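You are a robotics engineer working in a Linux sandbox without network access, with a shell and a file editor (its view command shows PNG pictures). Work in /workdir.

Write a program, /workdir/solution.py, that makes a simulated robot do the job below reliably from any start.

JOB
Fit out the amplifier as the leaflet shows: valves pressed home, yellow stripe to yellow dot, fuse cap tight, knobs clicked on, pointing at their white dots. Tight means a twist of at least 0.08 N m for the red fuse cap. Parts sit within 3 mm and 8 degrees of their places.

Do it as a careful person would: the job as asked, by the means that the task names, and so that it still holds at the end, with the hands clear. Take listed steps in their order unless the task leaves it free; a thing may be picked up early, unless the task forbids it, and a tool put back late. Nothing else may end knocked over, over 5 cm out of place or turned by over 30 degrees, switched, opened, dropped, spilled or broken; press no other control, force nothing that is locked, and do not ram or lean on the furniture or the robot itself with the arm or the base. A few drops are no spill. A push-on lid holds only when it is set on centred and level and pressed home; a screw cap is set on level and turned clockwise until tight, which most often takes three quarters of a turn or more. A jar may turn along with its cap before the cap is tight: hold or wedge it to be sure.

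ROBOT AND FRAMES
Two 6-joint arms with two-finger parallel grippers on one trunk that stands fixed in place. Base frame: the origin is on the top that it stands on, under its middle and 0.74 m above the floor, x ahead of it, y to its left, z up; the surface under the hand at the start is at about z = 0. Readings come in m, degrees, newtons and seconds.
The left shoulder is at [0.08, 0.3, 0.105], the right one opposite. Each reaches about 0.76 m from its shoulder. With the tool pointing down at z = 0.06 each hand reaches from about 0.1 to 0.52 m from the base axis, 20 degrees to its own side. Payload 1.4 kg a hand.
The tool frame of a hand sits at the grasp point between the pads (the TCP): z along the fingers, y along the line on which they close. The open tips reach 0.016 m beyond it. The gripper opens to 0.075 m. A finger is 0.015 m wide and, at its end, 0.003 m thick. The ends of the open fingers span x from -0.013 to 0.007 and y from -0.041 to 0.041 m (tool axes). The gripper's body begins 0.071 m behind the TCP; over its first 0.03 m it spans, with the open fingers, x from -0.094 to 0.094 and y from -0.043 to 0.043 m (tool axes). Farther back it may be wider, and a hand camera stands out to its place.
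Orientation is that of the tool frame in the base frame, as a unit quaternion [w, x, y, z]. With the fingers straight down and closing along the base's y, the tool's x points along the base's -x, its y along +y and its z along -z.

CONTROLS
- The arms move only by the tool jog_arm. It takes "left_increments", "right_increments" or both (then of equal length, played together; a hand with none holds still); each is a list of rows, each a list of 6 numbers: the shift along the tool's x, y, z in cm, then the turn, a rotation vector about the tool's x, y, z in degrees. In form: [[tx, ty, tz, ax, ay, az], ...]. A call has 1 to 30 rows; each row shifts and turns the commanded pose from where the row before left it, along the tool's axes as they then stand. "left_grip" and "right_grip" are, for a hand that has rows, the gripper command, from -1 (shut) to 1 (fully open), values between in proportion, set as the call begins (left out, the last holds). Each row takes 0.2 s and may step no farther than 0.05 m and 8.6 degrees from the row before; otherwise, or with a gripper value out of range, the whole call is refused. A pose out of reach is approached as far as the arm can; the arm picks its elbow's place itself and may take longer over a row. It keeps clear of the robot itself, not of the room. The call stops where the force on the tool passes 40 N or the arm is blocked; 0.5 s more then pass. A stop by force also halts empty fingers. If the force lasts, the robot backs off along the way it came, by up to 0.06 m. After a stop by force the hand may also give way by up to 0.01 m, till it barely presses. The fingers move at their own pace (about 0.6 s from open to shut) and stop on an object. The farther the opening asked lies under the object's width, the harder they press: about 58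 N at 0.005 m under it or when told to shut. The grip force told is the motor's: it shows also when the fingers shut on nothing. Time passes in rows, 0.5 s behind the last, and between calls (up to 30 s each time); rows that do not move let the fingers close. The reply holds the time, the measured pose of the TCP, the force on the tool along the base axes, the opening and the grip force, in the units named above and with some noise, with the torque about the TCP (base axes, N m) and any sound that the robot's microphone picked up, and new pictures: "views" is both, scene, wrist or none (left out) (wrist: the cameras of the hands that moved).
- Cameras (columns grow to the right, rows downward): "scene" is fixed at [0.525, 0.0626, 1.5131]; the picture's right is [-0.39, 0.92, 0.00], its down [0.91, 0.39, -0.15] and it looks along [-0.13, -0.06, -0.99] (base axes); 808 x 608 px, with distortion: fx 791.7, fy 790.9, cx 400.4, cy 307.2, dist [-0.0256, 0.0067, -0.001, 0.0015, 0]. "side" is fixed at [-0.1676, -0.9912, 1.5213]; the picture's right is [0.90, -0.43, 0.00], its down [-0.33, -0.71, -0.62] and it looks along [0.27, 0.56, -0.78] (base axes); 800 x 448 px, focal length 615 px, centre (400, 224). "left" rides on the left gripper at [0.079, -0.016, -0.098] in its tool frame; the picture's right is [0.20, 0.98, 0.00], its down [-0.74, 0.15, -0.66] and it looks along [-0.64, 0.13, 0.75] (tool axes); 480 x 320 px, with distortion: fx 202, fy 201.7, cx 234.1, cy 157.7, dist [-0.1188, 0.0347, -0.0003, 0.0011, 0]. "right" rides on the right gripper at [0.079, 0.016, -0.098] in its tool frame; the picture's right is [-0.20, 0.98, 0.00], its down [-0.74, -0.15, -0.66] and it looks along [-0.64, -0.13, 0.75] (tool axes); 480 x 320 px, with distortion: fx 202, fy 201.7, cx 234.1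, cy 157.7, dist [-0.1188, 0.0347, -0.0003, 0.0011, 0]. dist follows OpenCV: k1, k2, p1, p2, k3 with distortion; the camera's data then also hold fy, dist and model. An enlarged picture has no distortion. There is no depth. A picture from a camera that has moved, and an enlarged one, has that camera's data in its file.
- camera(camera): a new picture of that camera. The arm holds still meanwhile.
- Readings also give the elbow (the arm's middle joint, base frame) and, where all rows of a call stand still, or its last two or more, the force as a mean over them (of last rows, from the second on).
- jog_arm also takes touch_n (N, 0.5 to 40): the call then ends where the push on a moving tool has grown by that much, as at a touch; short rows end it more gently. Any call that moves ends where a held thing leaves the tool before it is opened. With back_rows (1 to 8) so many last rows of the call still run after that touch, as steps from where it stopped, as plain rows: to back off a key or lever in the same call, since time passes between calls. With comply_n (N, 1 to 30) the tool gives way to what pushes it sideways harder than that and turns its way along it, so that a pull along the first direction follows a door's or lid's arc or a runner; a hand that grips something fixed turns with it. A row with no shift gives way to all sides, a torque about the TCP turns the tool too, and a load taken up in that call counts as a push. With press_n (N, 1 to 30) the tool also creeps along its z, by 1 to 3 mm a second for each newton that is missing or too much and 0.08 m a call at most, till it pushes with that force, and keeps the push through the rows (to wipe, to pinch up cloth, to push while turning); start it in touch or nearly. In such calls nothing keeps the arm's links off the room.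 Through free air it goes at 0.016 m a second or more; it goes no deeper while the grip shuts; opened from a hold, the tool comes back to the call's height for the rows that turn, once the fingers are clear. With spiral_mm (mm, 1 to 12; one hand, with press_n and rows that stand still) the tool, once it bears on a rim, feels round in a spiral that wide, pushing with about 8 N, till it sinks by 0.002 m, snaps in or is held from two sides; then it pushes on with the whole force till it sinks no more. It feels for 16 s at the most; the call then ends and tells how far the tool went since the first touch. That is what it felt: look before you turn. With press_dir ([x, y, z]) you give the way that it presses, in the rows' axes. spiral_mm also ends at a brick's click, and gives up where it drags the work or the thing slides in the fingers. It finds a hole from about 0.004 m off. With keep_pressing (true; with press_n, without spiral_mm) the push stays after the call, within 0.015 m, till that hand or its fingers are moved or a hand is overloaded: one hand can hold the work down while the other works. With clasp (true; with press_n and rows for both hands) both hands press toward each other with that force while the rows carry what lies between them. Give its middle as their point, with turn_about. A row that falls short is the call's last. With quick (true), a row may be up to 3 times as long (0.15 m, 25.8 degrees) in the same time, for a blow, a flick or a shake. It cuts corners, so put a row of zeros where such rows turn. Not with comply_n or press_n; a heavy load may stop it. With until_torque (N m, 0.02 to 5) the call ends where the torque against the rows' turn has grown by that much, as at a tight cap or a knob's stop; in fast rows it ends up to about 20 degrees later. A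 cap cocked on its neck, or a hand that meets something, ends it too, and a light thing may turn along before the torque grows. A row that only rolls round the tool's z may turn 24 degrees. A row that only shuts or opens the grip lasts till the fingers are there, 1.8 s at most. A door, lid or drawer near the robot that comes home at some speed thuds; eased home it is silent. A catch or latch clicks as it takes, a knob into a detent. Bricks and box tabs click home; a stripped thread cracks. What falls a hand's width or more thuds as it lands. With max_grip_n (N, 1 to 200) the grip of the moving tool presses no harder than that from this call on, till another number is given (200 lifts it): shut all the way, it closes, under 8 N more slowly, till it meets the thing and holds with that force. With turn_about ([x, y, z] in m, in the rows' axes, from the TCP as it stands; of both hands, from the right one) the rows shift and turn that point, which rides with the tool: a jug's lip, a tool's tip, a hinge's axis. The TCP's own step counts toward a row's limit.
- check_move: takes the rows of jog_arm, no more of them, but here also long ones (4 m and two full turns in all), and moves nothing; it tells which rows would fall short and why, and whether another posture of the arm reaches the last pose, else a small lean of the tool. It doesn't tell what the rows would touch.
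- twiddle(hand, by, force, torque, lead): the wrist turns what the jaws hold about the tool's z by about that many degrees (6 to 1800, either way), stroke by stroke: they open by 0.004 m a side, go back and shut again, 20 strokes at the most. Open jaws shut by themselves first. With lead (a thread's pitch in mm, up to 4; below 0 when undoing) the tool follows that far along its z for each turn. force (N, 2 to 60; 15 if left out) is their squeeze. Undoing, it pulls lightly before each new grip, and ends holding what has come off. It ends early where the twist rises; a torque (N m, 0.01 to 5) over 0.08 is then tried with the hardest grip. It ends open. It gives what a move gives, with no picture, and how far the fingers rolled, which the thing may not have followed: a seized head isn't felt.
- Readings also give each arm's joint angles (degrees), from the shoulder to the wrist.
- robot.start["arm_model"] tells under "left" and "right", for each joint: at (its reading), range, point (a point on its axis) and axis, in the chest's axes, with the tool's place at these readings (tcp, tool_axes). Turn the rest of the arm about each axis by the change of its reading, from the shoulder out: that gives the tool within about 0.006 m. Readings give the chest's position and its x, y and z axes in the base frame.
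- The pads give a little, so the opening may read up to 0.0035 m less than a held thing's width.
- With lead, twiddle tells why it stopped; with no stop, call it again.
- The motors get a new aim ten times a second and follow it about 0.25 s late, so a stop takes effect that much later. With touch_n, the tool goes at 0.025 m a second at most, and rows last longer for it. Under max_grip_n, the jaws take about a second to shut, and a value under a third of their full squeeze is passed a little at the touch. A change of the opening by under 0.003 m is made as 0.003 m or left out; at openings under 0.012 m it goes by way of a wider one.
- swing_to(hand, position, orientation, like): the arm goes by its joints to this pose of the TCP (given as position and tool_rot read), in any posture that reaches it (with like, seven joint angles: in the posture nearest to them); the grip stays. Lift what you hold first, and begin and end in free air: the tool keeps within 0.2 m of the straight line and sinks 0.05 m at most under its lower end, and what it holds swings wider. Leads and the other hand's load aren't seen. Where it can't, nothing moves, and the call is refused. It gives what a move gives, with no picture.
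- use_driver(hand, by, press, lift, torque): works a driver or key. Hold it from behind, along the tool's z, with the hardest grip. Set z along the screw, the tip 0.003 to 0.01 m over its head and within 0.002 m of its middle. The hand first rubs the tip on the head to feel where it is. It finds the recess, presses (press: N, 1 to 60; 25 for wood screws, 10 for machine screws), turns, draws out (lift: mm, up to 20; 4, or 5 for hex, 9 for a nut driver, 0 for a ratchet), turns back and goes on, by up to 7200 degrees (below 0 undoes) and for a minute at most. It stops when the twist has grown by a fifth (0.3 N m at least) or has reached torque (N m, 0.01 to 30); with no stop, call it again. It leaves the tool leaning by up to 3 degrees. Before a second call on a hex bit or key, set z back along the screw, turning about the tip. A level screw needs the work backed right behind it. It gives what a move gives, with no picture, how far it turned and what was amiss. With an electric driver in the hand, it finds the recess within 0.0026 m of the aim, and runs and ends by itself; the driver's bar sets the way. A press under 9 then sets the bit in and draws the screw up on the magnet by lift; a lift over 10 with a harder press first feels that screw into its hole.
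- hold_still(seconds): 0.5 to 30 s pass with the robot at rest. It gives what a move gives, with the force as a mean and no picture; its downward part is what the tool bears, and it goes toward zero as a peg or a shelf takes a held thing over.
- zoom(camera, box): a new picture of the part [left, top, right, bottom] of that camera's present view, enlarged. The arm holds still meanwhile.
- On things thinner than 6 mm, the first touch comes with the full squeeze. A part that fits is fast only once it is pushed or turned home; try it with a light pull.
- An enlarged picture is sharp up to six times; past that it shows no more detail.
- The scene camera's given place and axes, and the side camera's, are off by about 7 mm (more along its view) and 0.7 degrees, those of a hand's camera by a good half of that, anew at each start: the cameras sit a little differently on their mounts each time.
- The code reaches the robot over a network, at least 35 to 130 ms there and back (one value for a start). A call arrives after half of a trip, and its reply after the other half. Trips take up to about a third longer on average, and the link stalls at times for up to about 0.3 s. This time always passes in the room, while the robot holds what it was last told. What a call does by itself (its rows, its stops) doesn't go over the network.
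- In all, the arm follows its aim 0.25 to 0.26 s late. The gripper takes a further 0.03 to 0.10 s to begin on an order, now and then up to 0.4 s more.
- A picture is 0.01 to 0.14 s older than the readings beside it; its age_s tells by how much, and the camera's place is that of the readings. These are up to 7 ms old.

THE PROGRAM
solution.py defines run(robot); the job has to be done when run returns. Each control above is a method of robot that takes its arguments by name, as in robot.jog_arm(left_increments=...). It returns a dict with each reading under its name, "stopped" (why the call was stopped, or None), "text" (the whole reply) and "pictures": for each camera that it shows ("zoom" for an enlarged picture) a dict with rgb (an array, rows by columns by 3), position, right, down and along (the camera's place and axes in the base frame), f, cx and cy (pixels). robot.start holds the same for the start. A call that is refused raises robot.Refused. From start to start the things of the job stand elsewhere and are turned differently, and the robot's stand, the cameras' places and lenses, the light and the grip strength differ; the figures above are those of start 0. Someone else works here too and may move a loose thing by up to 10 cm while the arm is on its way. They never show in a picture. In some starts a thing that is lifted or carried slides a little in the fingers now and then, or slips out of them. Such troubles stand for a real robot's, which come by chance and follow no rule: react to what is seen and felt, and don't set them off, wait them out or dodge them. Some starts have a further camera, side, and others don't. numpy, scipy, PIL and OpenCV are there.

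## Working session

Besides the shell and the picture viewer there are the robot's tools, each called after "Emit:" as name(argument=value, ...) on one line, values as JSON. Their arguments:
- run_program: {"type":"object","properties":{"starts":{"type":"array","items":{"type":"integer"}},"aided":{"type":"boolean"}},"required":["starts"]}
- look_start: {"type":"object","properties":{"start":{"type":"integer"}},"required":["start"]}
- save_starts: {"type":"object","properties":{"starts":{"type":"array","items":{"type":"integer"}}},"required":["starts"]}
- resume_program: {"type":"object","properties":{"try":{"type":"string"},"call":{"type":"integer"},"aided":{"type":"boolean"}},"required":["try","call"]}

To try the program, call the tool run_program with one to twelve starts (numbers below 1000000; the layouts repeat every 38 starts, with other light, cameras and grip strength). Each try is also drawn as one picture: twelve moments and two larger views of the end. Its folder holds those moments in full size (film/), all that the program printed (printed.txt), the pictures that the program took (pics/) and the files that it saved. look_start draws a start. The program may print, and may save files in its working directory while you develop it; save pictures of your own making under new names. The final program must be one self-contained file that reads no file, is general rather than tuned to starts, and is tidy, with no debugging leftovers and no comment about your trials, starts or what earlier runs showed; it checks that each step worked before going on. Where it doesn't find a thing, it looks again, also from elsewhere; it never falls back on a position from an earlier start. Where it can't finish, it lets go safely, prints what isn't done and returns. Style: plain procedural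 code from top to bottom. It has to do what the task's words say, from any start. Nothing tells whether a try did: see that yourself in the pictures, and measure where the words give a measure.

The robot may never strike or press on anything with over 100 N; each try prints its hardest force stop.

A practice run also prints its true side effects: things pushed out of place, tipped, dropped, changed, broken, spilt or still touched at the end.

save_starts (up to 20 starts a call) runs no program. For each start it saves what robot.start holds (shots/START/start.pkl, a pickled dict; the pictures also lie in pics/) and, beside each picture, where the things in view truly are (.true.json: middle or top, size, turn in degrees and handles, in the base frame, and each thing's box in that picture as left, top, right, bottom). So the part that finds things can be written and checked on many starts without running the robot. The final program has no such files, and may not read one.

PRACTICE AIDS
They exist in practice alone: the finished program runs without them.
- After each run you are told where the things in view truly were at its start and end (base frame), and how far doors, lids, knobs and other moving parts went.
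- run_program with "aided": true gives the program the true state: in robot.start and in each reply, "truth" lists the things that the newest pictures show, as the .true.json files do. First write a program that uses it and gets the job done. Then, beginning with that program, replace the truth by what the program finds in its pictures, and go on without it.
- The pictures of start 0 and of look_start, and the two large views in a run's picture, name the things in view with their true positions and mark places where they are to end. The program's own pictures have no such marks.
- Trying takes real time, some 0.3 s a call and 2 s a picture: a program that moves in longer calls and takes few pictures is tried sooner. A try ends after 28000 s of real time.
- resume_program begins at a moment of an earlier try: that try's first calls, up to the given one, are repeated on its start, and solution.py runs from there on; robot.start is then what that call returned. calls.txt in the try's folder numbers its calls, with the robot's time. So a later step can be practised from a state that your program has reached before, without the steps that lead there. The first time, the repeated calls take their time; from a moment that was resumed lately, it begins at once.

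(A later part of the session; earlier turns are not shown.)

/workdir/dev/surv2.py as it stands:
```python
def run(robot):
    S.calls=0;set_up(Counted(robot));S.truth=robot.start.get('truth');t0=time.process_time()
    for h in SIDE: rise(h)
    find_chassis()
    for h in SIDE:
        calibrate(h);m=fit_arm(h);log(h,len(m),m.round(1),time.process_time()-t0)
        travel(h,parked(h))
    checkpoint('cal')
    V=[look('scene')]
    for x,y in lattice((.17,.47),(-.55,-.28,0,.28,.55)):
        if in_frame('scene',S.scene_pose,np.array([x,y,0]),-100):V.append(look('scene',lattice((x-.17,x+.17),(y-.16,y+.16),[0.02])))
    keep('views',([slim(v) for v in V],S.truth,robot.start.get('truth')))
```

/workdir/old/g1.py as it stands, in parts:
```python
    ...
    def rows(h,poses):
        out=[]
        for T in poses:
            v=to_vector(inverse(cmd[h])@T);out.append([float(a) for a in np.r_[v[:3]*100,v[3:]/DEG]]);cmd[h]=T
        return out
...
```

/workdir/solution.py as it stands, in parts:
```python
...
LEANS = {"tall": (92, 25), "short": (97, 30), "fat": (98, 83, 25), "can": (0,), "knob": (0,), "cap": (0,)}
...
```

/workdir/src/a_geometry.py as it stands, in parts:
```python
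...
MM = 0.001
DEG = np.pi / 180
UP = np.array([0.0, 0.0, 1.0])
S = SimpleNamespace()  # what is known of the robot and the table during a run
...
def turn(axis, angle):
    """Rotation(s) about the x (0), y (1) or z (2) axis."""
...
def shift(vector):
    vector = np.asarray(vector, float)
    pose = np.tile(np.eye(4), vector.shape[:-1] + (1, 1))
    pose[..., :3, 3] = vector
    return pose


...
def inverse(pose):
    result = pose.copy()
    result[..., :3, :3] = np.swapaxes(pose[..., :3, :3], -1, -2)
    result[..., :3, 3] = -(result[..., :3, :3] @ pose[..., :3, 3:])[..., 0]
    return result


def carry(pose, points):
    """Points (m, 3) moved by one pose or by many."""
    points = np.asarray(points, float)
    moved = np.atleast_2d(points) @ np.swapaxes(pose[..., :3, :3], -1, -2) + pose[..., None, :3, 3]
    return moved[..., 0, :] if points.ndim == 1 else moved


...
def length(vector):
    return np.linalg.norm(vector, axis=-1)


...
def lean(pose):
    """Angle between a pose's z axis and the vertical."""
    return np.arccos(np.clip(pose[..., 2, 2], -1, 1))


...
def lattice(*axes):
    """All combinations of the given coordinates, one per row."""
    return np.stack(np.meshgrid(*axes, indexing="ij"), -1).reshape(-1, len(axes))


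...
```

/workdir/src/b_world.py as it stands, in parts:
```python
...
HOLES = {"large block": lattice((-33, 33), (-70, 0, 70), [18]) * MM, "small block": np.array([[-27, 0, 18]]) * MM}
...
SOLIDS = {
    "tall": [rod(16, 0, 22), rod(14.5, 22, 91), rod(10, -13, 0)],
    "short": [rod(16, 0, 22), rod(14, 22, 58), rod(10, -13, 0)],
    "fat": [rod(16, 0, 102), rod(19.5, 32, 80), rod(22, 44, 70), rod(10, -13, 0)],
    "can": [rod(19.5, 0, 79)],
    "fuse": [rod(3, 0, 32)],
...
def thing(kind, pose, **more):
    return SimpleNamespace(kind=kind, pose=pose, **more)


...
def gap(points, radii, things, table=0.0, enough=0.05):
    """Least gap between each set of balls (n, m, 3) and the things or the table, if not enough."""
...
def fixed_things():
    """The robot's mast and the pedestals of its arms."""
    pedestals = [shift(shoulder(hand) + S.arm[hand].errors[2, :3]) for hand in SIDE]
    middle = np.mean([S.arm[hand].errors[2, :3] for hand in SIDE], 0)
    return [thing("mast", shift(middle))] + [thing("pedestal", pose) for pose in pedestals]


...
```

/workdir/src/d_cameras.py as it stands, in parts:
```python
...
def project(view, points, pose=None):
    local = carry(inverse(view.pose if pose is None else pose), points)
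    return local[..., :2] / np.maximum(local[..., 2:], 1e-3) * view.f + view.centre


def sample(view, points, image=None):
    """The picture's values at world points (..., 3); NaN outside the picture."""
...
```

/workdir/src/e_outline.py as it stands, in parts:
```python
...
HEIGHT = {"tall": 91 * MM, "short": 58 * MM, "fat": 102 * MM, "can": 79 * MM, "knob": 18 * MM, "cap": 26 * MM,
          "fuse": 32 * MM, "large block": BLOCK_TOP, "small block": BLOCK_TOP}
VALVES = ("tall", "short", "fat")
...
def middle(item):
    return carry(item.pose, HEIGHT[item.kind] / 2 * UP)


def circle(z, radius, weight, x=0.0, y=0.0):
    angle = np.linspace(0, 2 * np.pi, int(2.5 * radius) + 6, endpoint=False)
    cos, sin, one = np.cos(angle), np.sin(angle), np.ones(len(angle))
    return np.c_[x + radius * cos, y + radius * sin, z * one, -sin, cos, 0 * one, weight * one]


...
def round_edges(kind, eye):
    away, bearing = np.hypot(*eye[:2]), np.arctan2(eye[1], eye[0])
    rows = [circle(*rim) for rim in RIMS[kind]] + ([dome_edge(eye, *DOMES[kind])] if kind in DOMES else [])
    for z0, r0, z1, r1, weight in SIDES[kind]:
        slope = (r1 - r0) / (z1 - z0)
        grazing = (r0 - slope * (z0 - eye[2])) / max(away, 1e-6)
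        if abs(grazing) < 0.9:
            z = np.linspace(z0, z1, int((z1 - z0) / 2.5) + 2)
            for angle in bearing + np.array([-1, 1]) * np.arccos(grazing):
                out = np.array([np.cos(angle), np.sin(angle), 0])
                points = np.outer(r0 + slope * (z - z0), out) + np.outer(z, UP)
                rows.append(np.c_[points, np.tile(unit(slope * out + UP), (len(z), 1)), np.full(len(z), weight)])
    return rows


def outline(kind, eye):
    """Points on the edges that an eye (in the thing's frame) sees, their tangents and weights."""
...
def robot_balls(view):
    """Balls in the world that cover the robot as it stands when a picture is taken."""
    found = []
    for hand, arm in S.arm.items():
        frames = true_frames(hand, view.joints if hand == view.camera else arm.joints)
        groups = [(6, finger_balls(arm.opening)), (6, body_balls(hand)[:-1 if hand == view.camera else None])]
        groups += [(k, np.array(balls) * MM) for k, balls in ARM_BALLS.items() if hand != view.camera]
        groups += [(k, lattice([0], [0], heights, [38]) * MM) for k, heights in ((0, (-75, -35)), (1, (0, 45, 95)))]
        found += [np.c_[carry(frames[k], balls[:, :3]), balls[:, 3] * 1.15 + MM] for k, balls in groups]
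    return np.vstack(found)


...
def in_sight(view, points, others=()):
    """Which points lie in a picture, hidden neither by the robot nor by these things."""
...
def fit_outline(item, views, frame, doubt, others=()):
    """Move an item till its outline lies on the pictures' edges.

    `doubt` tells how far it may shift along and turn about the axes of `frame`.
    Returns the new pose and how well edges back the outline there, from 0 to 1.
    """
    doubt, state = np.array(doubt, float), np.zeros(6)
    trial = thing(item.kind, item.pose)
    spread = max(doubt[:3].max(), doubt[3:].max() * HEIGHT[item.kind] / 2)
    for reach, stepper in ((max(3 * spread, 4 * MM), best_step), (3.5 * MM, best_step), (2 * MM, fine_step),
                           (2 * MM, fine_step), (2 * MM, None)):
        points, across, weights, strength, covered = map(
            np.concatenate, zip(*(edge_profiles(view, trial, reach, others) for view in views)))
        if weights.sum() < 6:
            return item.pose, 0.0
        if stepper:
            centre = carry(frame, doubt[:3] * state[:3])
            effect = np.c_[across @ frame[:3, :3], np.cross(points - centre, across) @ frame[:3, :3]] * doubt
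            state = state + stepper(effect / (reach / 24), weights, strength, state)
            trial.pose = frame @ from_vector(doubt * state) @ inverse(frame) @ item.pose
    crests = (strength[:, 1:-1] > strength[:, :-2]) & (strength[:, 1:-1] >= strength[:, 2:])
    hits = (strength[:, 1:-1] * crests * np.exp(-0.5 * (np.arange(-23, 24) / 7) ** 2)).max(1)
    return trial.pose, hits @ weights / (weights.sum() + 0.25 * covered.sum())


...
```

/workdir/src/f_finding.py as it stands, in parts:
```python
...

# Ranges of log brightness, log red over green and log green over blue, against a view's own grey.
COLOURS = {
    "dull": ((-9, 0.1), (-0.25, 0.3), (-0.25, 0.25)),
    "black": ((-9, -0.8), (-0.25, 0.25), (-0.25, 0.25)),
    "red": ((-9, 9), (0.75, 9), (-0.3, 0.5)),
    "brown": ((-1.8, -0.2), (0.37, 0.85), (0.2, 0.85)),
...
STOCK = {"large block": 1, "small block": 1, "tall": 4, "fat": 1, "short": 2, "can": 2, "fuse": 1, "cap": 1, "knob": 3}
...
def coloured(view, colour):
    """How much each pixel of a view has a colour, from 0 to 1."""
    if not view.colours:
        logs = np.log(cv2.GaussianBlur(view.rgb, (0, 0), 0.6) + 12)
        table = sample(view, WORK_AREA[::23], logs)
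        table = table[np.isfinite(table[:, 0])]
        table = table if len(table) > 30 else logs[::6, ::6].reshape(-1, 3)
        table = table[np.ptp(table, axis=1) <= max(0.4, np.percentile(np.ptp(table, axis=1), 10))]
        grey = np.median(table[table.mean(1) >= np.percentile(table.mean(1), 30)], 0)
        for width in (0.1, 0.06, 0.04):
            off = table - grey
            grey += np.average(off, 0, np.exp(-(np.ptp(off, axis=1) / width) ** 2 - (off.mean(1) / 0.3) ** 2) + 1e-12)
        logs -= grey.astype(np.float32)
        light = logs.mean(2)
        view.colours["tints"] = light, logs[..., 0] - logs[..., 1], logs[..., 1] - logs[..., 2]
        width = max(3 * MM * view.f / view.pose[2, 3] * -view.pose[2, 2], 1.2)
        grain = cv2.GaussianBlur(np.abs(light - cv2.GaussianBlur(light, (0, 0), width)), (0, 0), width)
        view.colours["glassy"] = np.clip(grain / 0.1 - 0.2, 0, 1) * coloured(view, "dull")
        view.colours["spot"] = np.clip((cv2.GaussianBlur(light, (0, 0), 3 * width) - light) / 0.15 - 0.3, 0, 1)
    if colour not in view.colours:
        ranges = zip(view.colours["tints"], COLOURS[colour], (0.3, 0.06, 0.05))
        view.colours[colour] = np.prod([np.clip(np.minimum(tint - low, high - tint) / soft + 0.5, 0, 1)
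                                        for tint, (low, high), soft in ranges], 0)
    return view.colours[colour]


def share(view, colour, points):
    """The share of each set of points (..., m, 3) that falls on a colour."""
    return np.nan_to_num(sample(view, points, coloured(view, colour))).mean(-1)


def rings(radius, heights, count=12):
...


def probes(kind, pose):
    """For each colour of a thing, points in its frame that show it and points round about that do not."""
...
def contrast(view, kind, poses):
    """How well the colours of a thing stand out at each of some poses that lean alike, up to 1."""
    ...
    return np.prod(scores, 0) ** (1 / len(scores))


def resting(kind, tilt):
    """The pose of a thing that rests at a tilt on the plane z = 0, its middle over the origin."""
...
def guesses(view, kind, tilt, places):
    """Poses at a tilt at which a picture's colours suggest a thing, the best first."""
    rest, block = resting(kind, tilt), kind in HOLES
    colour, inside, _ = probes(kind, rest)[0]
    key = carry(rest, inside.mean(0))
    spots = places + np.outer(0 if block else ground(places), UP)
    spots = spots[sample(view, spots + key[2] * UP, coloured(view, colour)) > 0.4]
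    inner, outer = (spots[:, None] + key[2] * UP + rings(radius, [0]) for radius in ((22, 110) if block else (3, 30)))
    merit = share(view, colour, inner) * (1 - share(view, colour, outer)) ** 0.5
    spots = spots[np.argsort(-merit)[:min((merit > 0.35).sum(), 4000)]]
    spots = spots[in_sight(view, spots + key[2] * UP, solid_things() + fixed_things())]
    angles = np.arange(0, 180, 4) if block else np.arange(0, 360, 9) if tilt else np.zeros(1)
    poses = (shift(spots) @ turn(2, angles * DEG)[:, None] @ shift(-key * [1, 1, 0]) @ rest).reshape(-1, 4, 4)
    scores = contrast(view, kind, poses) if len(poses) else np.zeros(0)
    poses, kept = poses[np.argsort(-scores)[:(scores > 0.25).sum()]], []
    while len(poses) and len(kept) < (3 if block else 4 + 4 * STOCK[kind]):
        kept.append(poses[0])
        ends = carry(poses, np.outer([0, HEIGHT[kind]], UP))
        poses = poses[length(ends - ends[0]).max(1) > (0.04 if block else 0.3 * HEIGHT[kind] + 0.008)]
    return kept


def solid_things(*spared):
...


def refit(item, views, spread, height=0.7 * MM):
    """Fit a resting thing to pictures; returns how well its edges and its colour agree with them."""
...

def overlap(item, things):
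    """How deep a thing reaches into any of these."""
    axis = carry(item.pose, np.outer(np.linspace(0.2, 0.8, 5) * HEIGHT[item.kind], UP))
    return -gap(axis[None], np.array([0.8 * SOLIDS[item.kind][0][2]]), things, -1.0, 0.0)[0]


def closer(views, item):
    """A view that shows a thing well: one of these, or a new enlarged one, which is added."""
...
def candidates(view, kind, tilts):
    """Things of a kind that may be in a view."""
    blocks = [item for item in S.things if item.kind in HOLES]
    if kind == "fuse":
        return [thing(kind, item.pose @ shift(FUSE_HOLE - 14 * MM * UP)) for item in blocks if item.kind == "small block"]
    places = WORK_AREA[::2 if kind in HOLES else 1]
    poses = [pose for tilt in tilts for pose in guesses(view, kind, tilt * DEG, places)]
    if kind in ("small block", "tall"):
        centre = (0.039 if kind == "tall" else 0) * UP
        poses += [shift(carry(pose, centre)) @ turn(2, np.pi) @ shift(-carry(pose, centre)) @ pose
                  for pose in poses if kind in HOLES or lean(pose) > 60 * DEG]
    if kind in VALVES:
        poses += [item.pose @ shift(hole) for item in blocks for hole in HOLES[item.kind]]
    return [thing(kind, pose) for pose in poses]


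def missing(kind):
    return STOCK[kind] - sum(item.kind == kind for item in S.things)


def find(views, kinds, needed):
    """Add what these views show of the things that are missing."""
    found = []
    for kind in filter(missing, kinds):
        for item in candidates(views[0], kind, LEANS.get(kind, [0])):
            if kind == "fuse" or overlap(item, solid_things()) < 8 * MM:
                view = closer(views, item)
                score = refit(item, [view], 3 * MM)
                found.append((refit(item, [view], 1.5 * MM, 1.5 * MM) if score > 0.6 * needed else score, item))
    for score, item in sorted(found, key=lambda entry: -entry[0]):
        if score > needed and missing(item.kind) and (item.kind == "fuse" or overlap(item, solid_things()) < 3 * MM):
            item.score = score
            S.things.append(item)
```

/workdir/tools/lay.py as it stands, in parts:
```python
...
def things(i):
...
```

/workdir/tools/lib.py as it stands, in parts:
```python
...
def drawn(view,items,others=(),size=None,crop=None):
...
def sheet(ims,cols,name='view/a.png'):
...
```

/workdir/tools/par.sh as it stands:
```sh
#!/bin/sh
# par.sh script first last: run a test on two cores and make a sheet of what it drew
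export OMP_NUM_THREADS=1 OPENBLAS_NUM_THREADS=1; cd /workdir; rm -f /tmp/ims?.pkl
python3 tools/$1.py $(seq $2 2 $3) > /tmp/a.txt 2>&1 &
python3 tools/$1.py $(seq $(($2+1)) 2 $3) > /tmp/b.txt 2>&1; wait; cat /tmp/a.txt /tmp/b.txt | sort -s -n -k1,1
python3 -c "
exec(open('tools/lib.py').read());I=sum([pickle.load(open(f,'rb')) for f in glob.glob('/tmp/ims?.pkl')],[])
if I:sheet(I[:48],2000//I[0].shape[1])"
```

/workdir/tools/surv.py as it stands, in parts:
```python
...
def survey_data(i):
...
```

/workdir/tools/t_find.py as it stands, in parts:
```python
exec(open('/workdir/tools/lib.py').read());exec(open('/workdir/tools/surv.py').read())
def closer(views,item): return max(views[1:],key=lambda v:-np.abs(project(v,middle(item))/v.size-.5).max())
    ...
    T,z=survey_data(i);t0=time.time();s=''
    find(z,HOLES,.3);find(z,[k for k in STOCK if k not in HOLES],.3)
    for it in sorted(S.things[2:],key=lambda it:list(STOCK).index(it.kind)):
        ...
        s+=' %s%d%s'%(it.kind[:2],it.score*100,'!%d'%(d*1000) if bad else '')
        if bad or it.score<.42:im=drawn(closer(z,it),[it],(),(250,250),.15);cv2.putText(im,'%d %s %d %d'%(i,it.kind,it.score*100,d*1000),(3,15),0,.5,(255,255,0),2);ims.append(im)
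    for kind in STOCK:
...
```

View /workdir/view/a.png

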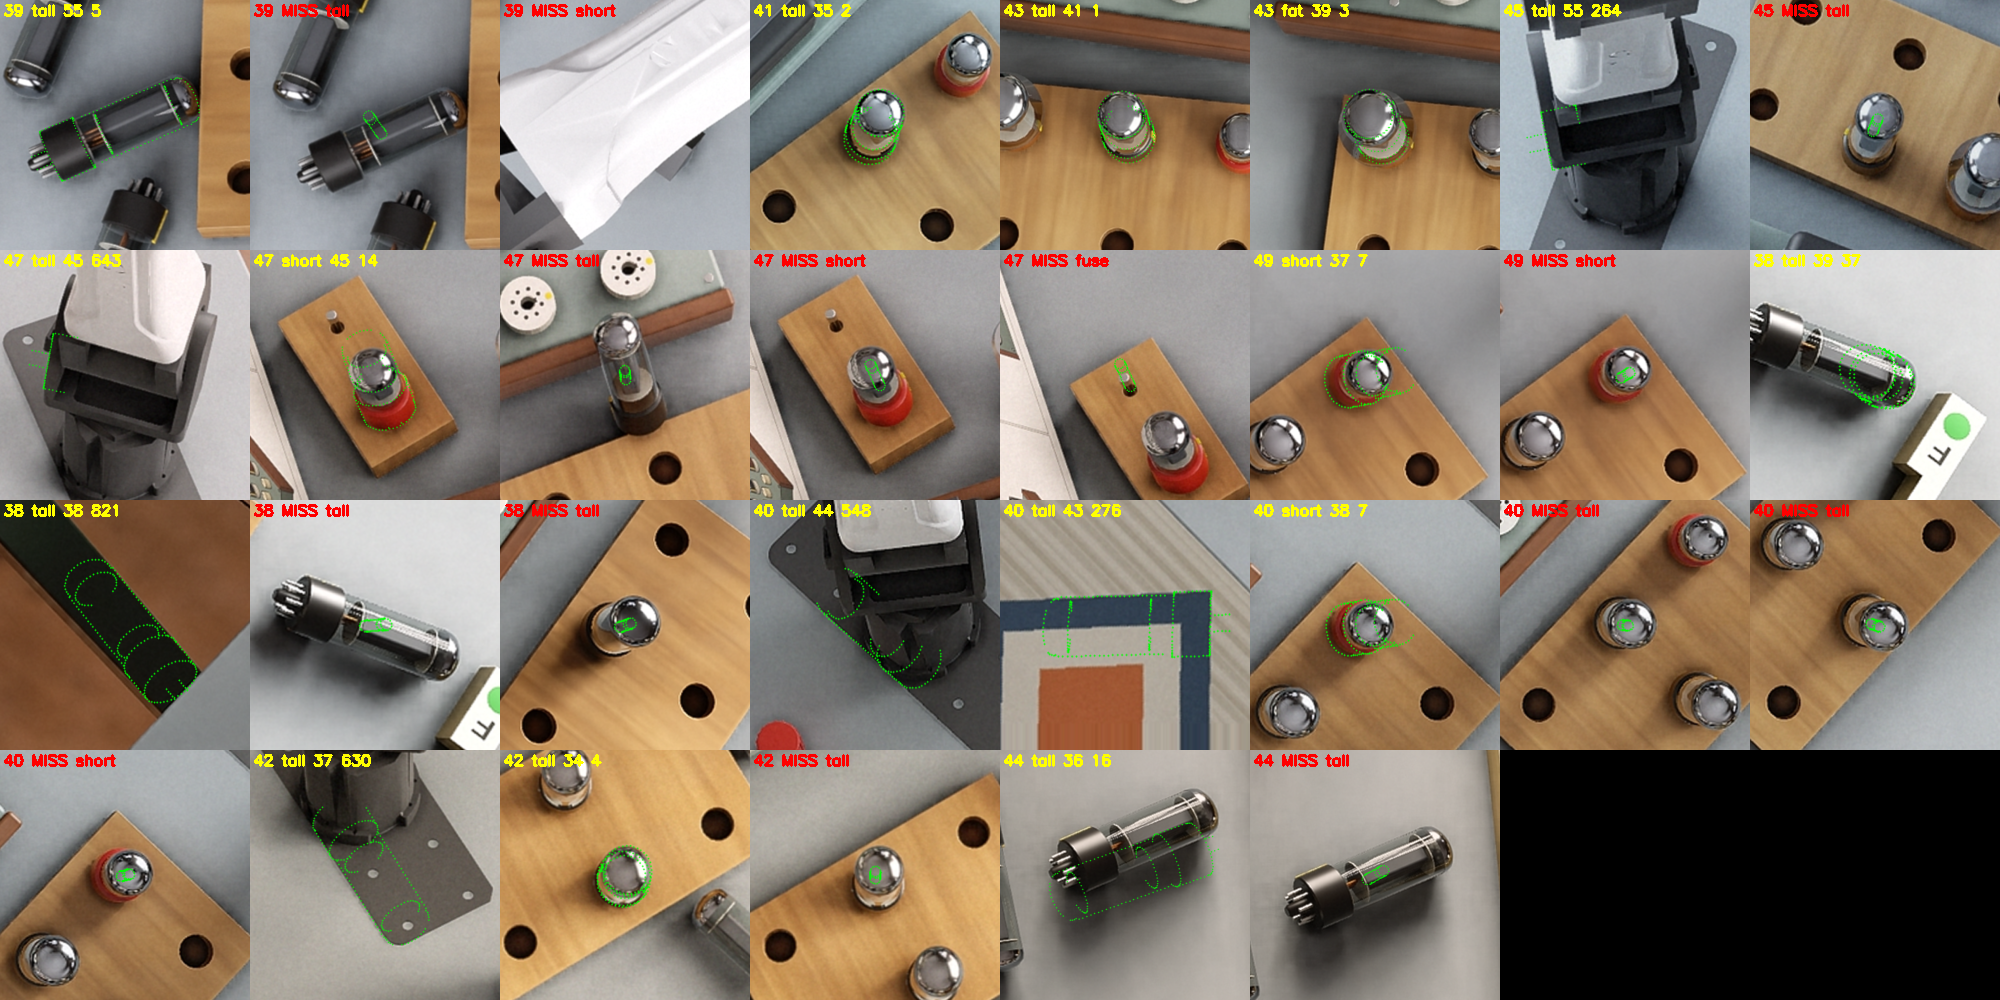

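```bash
cd /workdir && python3 - <<'E'
s=open('src/e_outline.py').read()
s=s.replace('hits @ weights / (weights.sum() + 0.25 * covered.sum())','hits @ weights / max(weights.sum(), 0.7 * (weights.sum() + covered.sum()))')
s=s.replace("lattice([0], [0], heights, [38]) * MM) for k, heights in ((0, (-75, -35)), (1, (0, 45, 95)))]","lattice([0], [0], heights, [radius]) * MM)\n                   for k, heights, radius in ((0, (-75, -45), 36), (1, (0, 45, 95), 44))]")
open('src/e_outline.py','w').write(s)
s=open('src/f_finding.py').read()
s=s.replace('''# Ranges of log brightness, log red over green and log green over blue, against a view's own grey.''','''# Ranges of log brightness, log red over green and log green over blue, against the table's grey.''')
s=s.replace('''    "black": ((-9, -0.8), (-0.25, 0.25), (-0.25, 0.25)),\n''','')
s=s.replace('''        view.colours["spot"] =''','''        view.colours["black"] = np.clip(-light / 0.9 - 0.2, 0, 1) * coloured(view, "dull")
        view.colours["spot"] =''')
s=s.replace('''        ends = carry(poses, np.outer([0, HEIGHT[kind]], UP))
        poses = poses[length(ends - ends[0]).max(1) > (0.04 if block else 0.3 * HEIGHT[kind] + 0.008)]
''','''        ends = carry(inverse(poses[0]) @ poses, np.outer([0, HEIGHT[kind]], UP))
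        poses = poses[length((ends - ends[0]) * [1, 1, 0.7]).max(1) > (0.02 if block else 0.014)]
''')
s=s.replace("(3 if block else 4 + 4 * STOCK[kind])","(4 if block else 4 + STOCK[kind] * (10 if tilt > 1 else 3))")
s=s.replace('''    if kind in VALVES:
        poses += [item.pose @ shift(hole) for item in blocks for hole in HOLES[item.kind]]
    return [thing(kind, pose) for pose in poses]
''','''    return [thing(kind, pose) for pose in poses]


def holes():
    return [item.pose @ shift(hole) for item in S.things if item.kind in HOLES for hole in HOLES[item.kind]]


def best_valve(pose, views, spread):
    """The kind of valve that best explains the pictures at a pose, and its score."""
    trials = [thing(kind, pose) for kind in VALVES]
    scores = [refit(trial, views, spread) for trial in trials]
    return trials[np.argmax(scores)], max(scores)


def find_in_holes(views):
    """Add the valves that cover holes of the blocks."""
    found = []
    for hole in holes():
        rim, view = carry(hole, rings(13, [0.5], 24)), closer(views, thing("short", hole))
        if share(view, "wood", rim) < 0.6:
            found.append(best_valve(hole, [view], 1.5 * MM))
    for item, score in sorted(found, key=lambda entry: -entry[1]):
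        rim = carry(item.pose, rings(13, [0.5], 24))
        if score > 0.25 and overlap(item, solid_things()) < 3 * MM and in_sight(views[0], rim, solid_things()).mean() > 0.3:
            item.score = score
            S.things.append(item)
''')
s=s.replace('''    return STOCK[kind] - sum(item.kind == kind for item in S.things)''','''    return max(STOCK[kind] - sum(item.kind == kind for item in S.things), 0)''')
s=s.replace("overlap(item, solid_things()) < 8 * MM:","overlap(item, solid_things() + fixed_things()) < 8 * MM:")
open('src/f_finding.py','w').write(s)
s=open('tools/t_find.py').read().replace("find(z,HOLES,.3);","find(z,HOLES,.3);find_in_holes(z);").replace('it.score<.42','it.score<.45 and lean(it.pose)>.1')
open('tools/t_find.py','w').write(s)
E
tools/par.sh t_find 38 49
```

```text
38 16s  la70 sm56 ta65 ta57 ta55 ta38!265 fa37!259 sh63 sh60 ca73 ca73 fu59 ca69 kn57 kn55 kn55 MISS-tall MISS-fat
39 13s  la54 sm72 ta48 ta69 ta56 ta55!5 fa51 sh63 ca70 ca70 fu61 ca64 kn72 kn72 kn70 MISS-tall MISS-short
40 13s  la60 sm81 ta41 ta66 ta59 ta45!276 fa41!308 sh38 sh64 ca70 ca69 fu62 ca63 kn74 kn72 kn72 MISS-tall MISS-fat
41 17s  la66 sm79 ta37 ta62 ta60 ta59 fa57 sh56 sh65 ca72 ca70 fu66 ca68 kn70 kn69 kn68
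42 12s  la55 sm73 ta37 ta64 ta58 ta39!630 fa36!186 sh62 sh58 ca67 ca59 fu59 ca70 kn66 kn65 kn63 MISS-tall MISS-fat
43 15s  la49 sm71 ta44 ta61 ta59 ta59 fa41 sh43 sh70 ca70 ca65 fu63 ca68 kn70 kn69 kn67
44 18s  la54 sm77 ta45 ta70 ta66 ta59 fa67 sh63 sh65 ca76 ca70 fu64 ca67 kn64 kn64 kn61
45 14s  la66 sm69 ta44 ta59 ta55 ta48!268 fa42 sh63 sh61 ca70 ca66 fu72 ca65 kn72 kn68 kn68 MISS-tall
46 15s  la69 sm56 ta51 ta63 ta60 ta59 fa62 sh65 sh57 ca69 ca66 fu66 ca63 kn72 kn70 kn58
47 18s  la60 ta64 ta61 ta60 ta39!562 fa53 sh56 sh45!14 ca67 ca67 ca66 kn67 kn66 kn65 MISS-tall MISS-short MISS-fuse
48 16s  la77 sm52 ta61 ta60 ta60 ta59 fa61 sh50 sh62 ca73 ca70 fu54 ca65 kn69 kn69 kn64
49 15s  la64 sm72 ta62 ta56 ta55 ta37!614 fa46!171 sh37 sh63 ca72 ca72 fu67 ca67 kn75 kn75 kn68 MISS-tall MISS-fat
```

View /workdir/view/a.png

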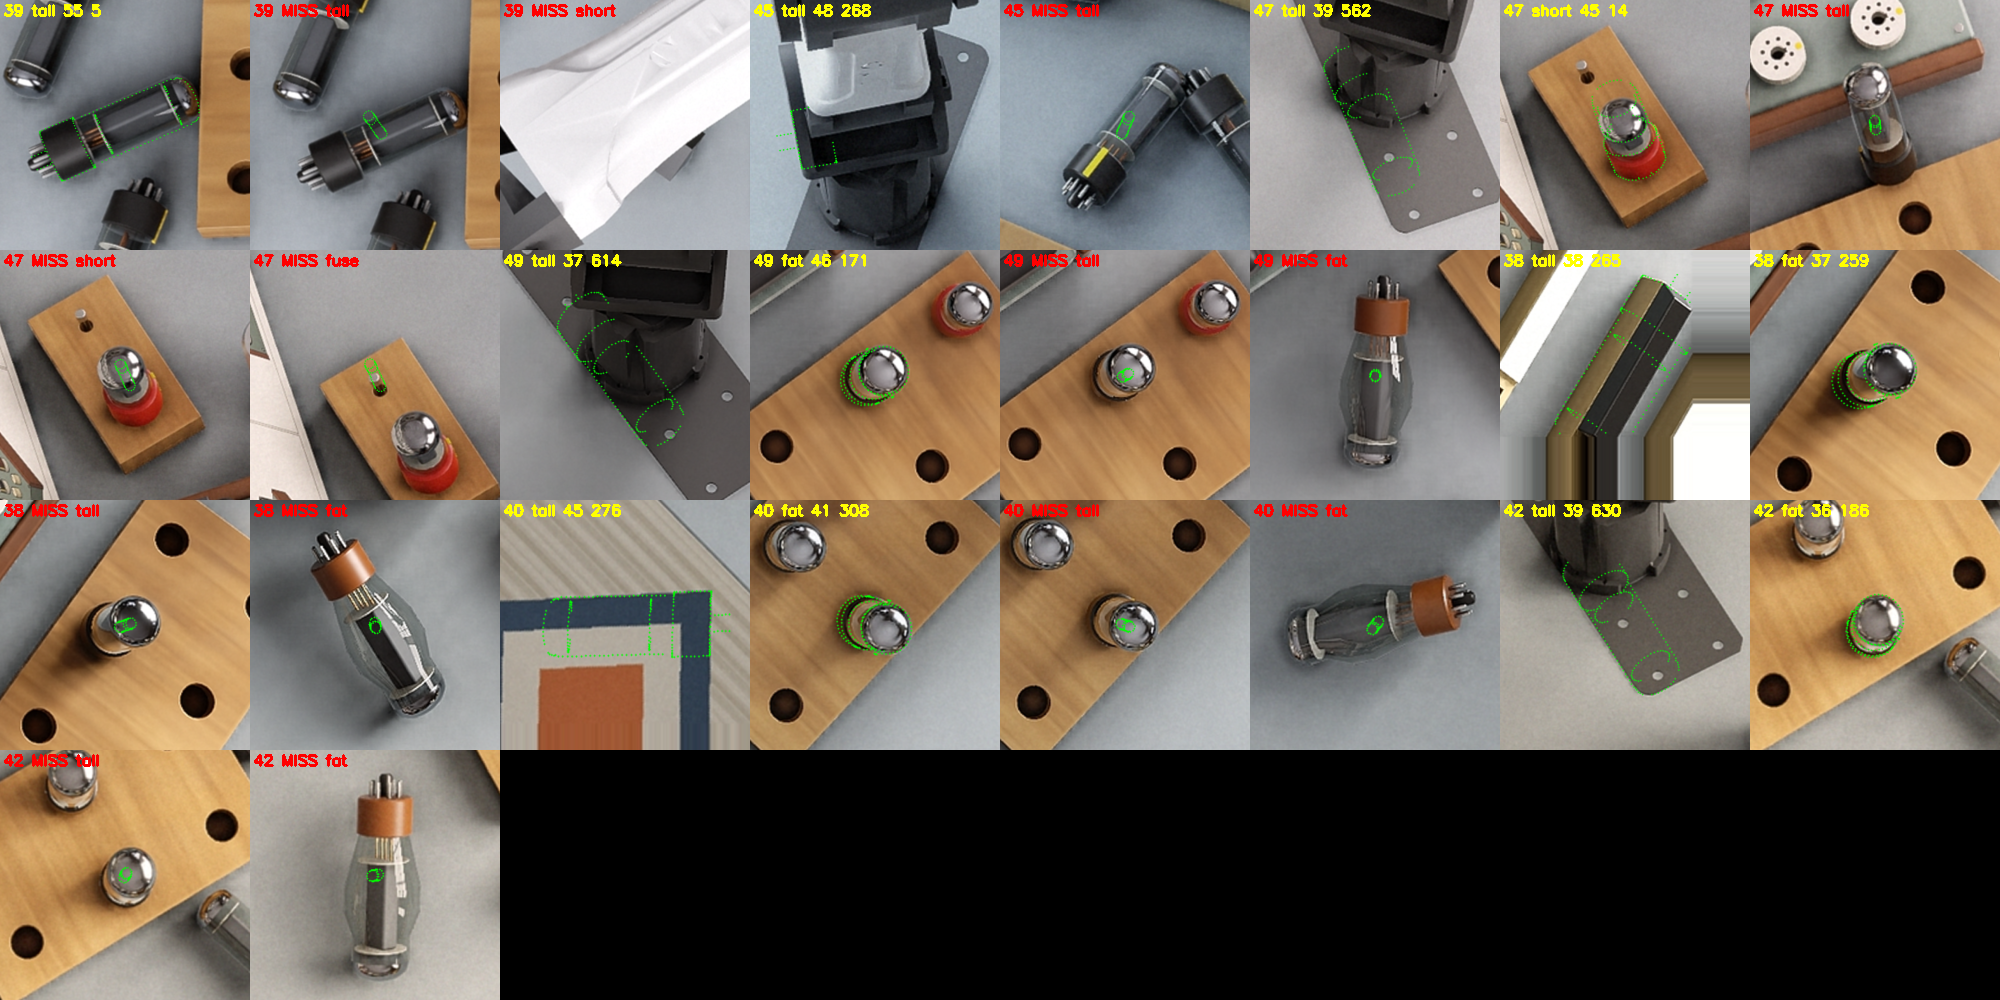

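```bash
cd /workdir && export OMP_NUM_THREADS=1 OPENBLAS_NUM_THREADS=1 && python3 - <<'E'
s=open('src/e_outline.py').read()
s=s.replace('''np.full(len(z), weight)])
    return rows
''','''np.full(len(z), weight)])
        elif abs(slope) > 0.1:
            rows.append(circle(*((z0, r0) if r0 > r1 else (z1, r1)), weight))
    return rows
''')
open('src/e_outline.py','w').write(s)
E
cat > tools/t_why.py <<'E'
exec(open('/workdir/tools/lib.py').read());exec(open('/workdir/tools/surv.py').read())
def closer(views,item): return max(views[1:],key=lambda v:-np.abs(project(v,middle(item))/v.size-.5).max())
ims=[]
for i,kind,near in eval(sys.argv[1]):
    T,z=survey_data(i)
    if kind not in HOLES:find(z,HOLES,.3)
    C=candidates(z[0],kind,LEANS.get(kind,[0]));C=[(k,c) for k,c in enumerate(C) if length(middle(c)[:2]-near)<.06];print(i,kind,len(C))
    for k,it in C[:8]:
        v=closer(z,it);a=drawn(v,[it],(),(200,200),.16);o=overlap(it,solid_things());s=refit(it,[v],3*MM);s2=refit(it,[v],1.5*MM,1.5*MM);b=drawn(v,[it],(),(200,200),.16)
        cv2.putText(b,'%d %d %d o%d,%d'%(k,s*100,s2*100,o*1000,overlap(it,solid_things())*1000),(3,15),0,.5,(255,255,0),2);ims.append(np.vstack([a,b]))
    u=project(z[0],np.r_[near,.02]);c=probes(kind,np.eye(4))[0][0]
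    ims.append(np.vstack([cv2.resize(cv2.getRectSubPix(np.uint8(np.dstack([coloured(z[0],c)]*3)*255),(100,100),tuple(map(float,u))),(200,200)) for c in (c,'glassy')]))
    ims+=[ims[0]*0]*(-len(ims)%9)
sheet(ims,9)
E
python3 tools/t_why.py "[(45,'tall',[.395,.212]),(47,'small block',[.486,-.245]),(47,'tall',[.362,.215])]"
```

```text
45 tall 23
47 small block 0
47 tall 4
```

View /workdir/view/a.png

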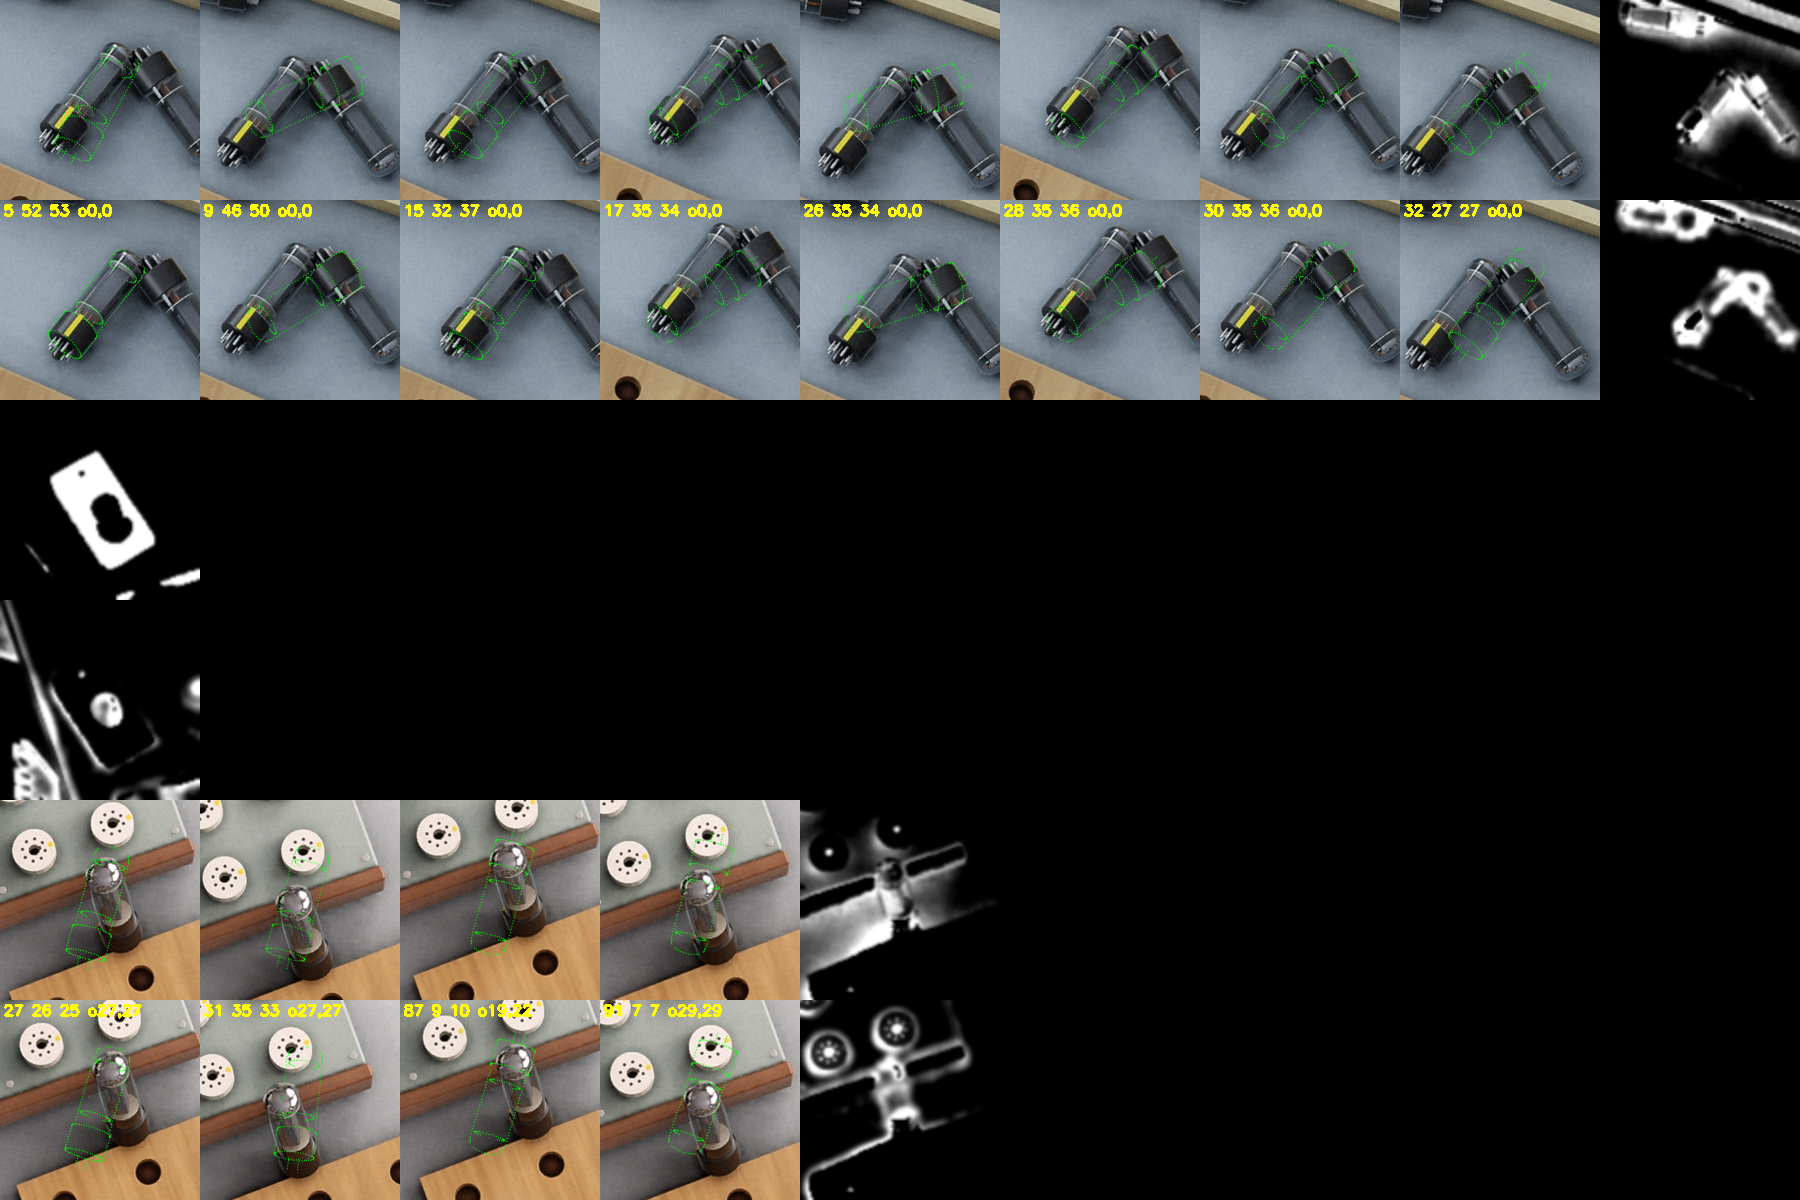

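```bash
cd /workdir && export OMP_NUM_THREADS=1 OPENBLAS_NUM_THREADS=1 && python3 - <<'E'
s=open('src/f_finding.py').read()
s=s.replace('''    "dull": ((-9, 0.1), (-0.25, 0.3), (-0.25, 0.25)),''','''    "dull": ((-9, 0.1), (-0.25, 0.42), (-0.25, 0.42)),''')
s=s.replace('''        view.colours["black"] = np.clip(-light / 0.9 - 0.2, 0, 1) * coloured(view, "dull")
''','''        view.colours["black"] = np.clip(-light / 0.9 - 0.25, 0, 1) * coloured(view, "dull")
''')
s=s.replace('''        view.colours["spot"] = np.clip((cv2.GaussianBlur(light, (0, 0), 3 * width) - light) / 0.15 - 0.3, 0, 1)
''','''        view.colours["spot"] = np.clip((cv2.GaussianBlur(light, (0, 0), 3 * width) - light) / 0.15 - 0.3, 0, 1)
        for base in ("black", "brown", "red"):
            closed = cv2.morphologyEx(coloured(view, base), cv2.MORPH_CLOSE, np.ones((int(2 * width) + 2,) * 2))
            view.colours[base] = closed
''')
a=s.index('    spots = spots[sample(view, spots + key');b=s.index('    while len(poses) and len(kept)')
s=s[:a]+'''    spots = spots[share(view, colour, spots[:, None] + key[2] * UP + rings(22 if block else 3, [0], 5)) > 0.4]
    spots = spots[in_sight(view, spots + key[2] * UP, things)]
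    inner, outer = (spots[:, None] + key[2] * UP + rings(radius, [0]) for radius in ((22, 110) if block else (3, 30)))
    merit = share(view, colour, inner) * (1 - share(view, colour, outer)) ** 0.5
    spots = spots[np.argsort(-merit)[:min((merit > 0.3).sum(), 3000)]]
    angles = np.arange(0, 180, 4) if block else np.arange(0, 360, 9) if tilt else np.zeros(1)
    poses = (shift(spots) @ turn(2, angles * DEG)[:, None] @ shift(-key * [1, 1, 0]) @ rest).reshape(-1, 4, 4)
    scores = contrast(view, kind, poses) if len(poses) else np.zeros(0)
    poses, kept = poses[np.argsort(-scores)[:min((scores > 0.25).sum(), 20000)]], []
    depth = overlap(kind, poses, things)
    poses = poses[(depth < 8 * MM) & ((depth > -9 * MM) | (not 0 < tilt < 1))]  # a steep valve leans on something
'''+s[b:]
s=s.replace('''    rest, block = resting(kind, tilt), kind in HOLES
''','''    rest, block, things = resting(kind, tilt), kind in HOLES, solid_things() + fixed_things()
''')
s=s.replace('''def overlap(item, things):
    """How deep a thing reaches into any of these."""
    axis = carry(item.pose, np.outer(np.linspace(0.2, 0.8, 5) * HEIGHT[item.kind], UP))
    return -gap(axis[None], np.array([0.8 * SOLIDS[item.kind][0][2]]), things, -1.0, 0.0)[0]
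''','''def overlap(kind, poses, things):
    """How deep a thing at one or more poses reaches into any of these things."""
    axis = carry(poses, np.outer(np.linspace(0.2, 0.8, 5) * HEIGHT[kind], UP))
    return -gap(axis, 0.8 * SOLIDS[kind][0][2], things, -1.0, 0.01)
''')
s=s.replace('overlap(item, solid_things())','overlap(item.kind, item.pose, solid_things())')
s=s.replace('''            if kind == "fuse" or overlap(item, solid_things() + fixed_things()) < 8 * MM:
                view = closer(views, item)
                score = refit(item, [view], 3 * MM)
                found.append((refit(item, [view], 1.5 * MM, 1.5 * MM) if score > 0.6 * needed else score, item))
''','''            view = closer(views, item)
            score = refit(item, [view], 3 * MM)
            for spread in (2.5 * MM, 1.5 * MM):
                score = refit(item, [view], spread, 1.5 * MM) if score > 0.65 * needed else score
            found.append((score, item))
''')
s=s.replace('''    trials = [thing(kind, pose) for kind in VALVES]
    scores = [refit(trial, views, spread) for trial in trials]
''','''    trials = [thing(kind, pose) for kind in VALVES]
    scores = [refit(trial, views, spread) + 0.08 * (missing(trial.kind) > 0) for trial in trials]
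''')
s=s.replace("            item.score = score\n            S.things.append(item)\n\n\ndef missing","            item.score = score\n            S.things.append(item)\n\n\ndef missing")
open('src/f_finding.py','w').write(s)
s=open('tools/t_find.py').read().replace("find(z,HOLES,.3);find_in_holes(z);find(z,[k for k in STOCK if k not in HOLES],.3)","find(z,HOLES,.4);K=[k for k in STOCK if k not in HOLES];find(z,K,.5);find_in_holes(z);find(z,K,.38)")
open('tools/t_find.py','w').write(s)
s=open('tools/t_why.py').read().replace("overlap(it,","overlap(it.kind,it.pose,")
open('tools/t_why.py','w').write(s)
E
tools/par.sh t_find 38 49
```

```text
38 22s  la70 sm56 ta65 ta57 ta56 ta53 fa58 sh60 sh52!7 ca73 ca73 fu59 ca69 kn57 kn55 kn55 MISS-short
39 20s  la54 sm72 ta69 ta56 ta55!5 ta73 fa59 sh63 ca70 ca70 fu61 ca64 kn72 kn72 kn70 MISS-tall MISS-short
40 20s  la60 sm81 ta67 ta59 ta60 ta58 fa59 sh64 sh46 ca70 ca69 fu62 ca63 kn74 kn72 kn72
41 19s  la66 sm79 ta60 ta60 ta59 ta58 fa57 sh65 sh64 ca72 ca70 fu66 ca68 kn70 kn69 kn68
42 26s  la55 sm73 ta64 ta58 ta52!930 ta57 ta57 fa48 sh62 sh59 ca67 ca59 fu59 ca70 kn66 kn65 kn63
43 20s  la49 sm71 ta62 ta59 ta57 ta61 fa51 sh70 sh52 ca70 ca65 fu63 ca68 kn71 kn69 kn67
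44 22s  la54 sm77 ta70 ta66 ta60 ta66 fa66 sh65 sh71 ca76 ca70 fu64 ca67 kn65 kn64 kn61
45 21s  la66 sm69 ta61 ta56 ta55 ta69 fa51 sh64 sh60 ca70 ca66 fu72 ca65 kn72 kn68 kn68
46 23s  la69 sm56 ta63 ta59 ta58 ta75 fa62 sh73 sh67 ca70 ca66 fu66 ca63 kn72 kn70 kn58
47 24s  la60 sm44 ta65 ta64 ta60 ta60 fa53 sh56 sh47!7 ca67 ca67 fu41!66 ca67 kn67 kn66 kn65 MISS-short MISS-fuse
48 21s  la76 sm52 ta61 ta61 ta60 ta58 fa63 sh61 sh59 ca73 ca70 fu57 ca65 kn69 kn69 kn65
49 19s  la64 sm72 ta62 ta59 ta55 ta64 fa51 sh63 sh46 ca72 ca72 fu67 ca67 kn76 kn75 kn68
```

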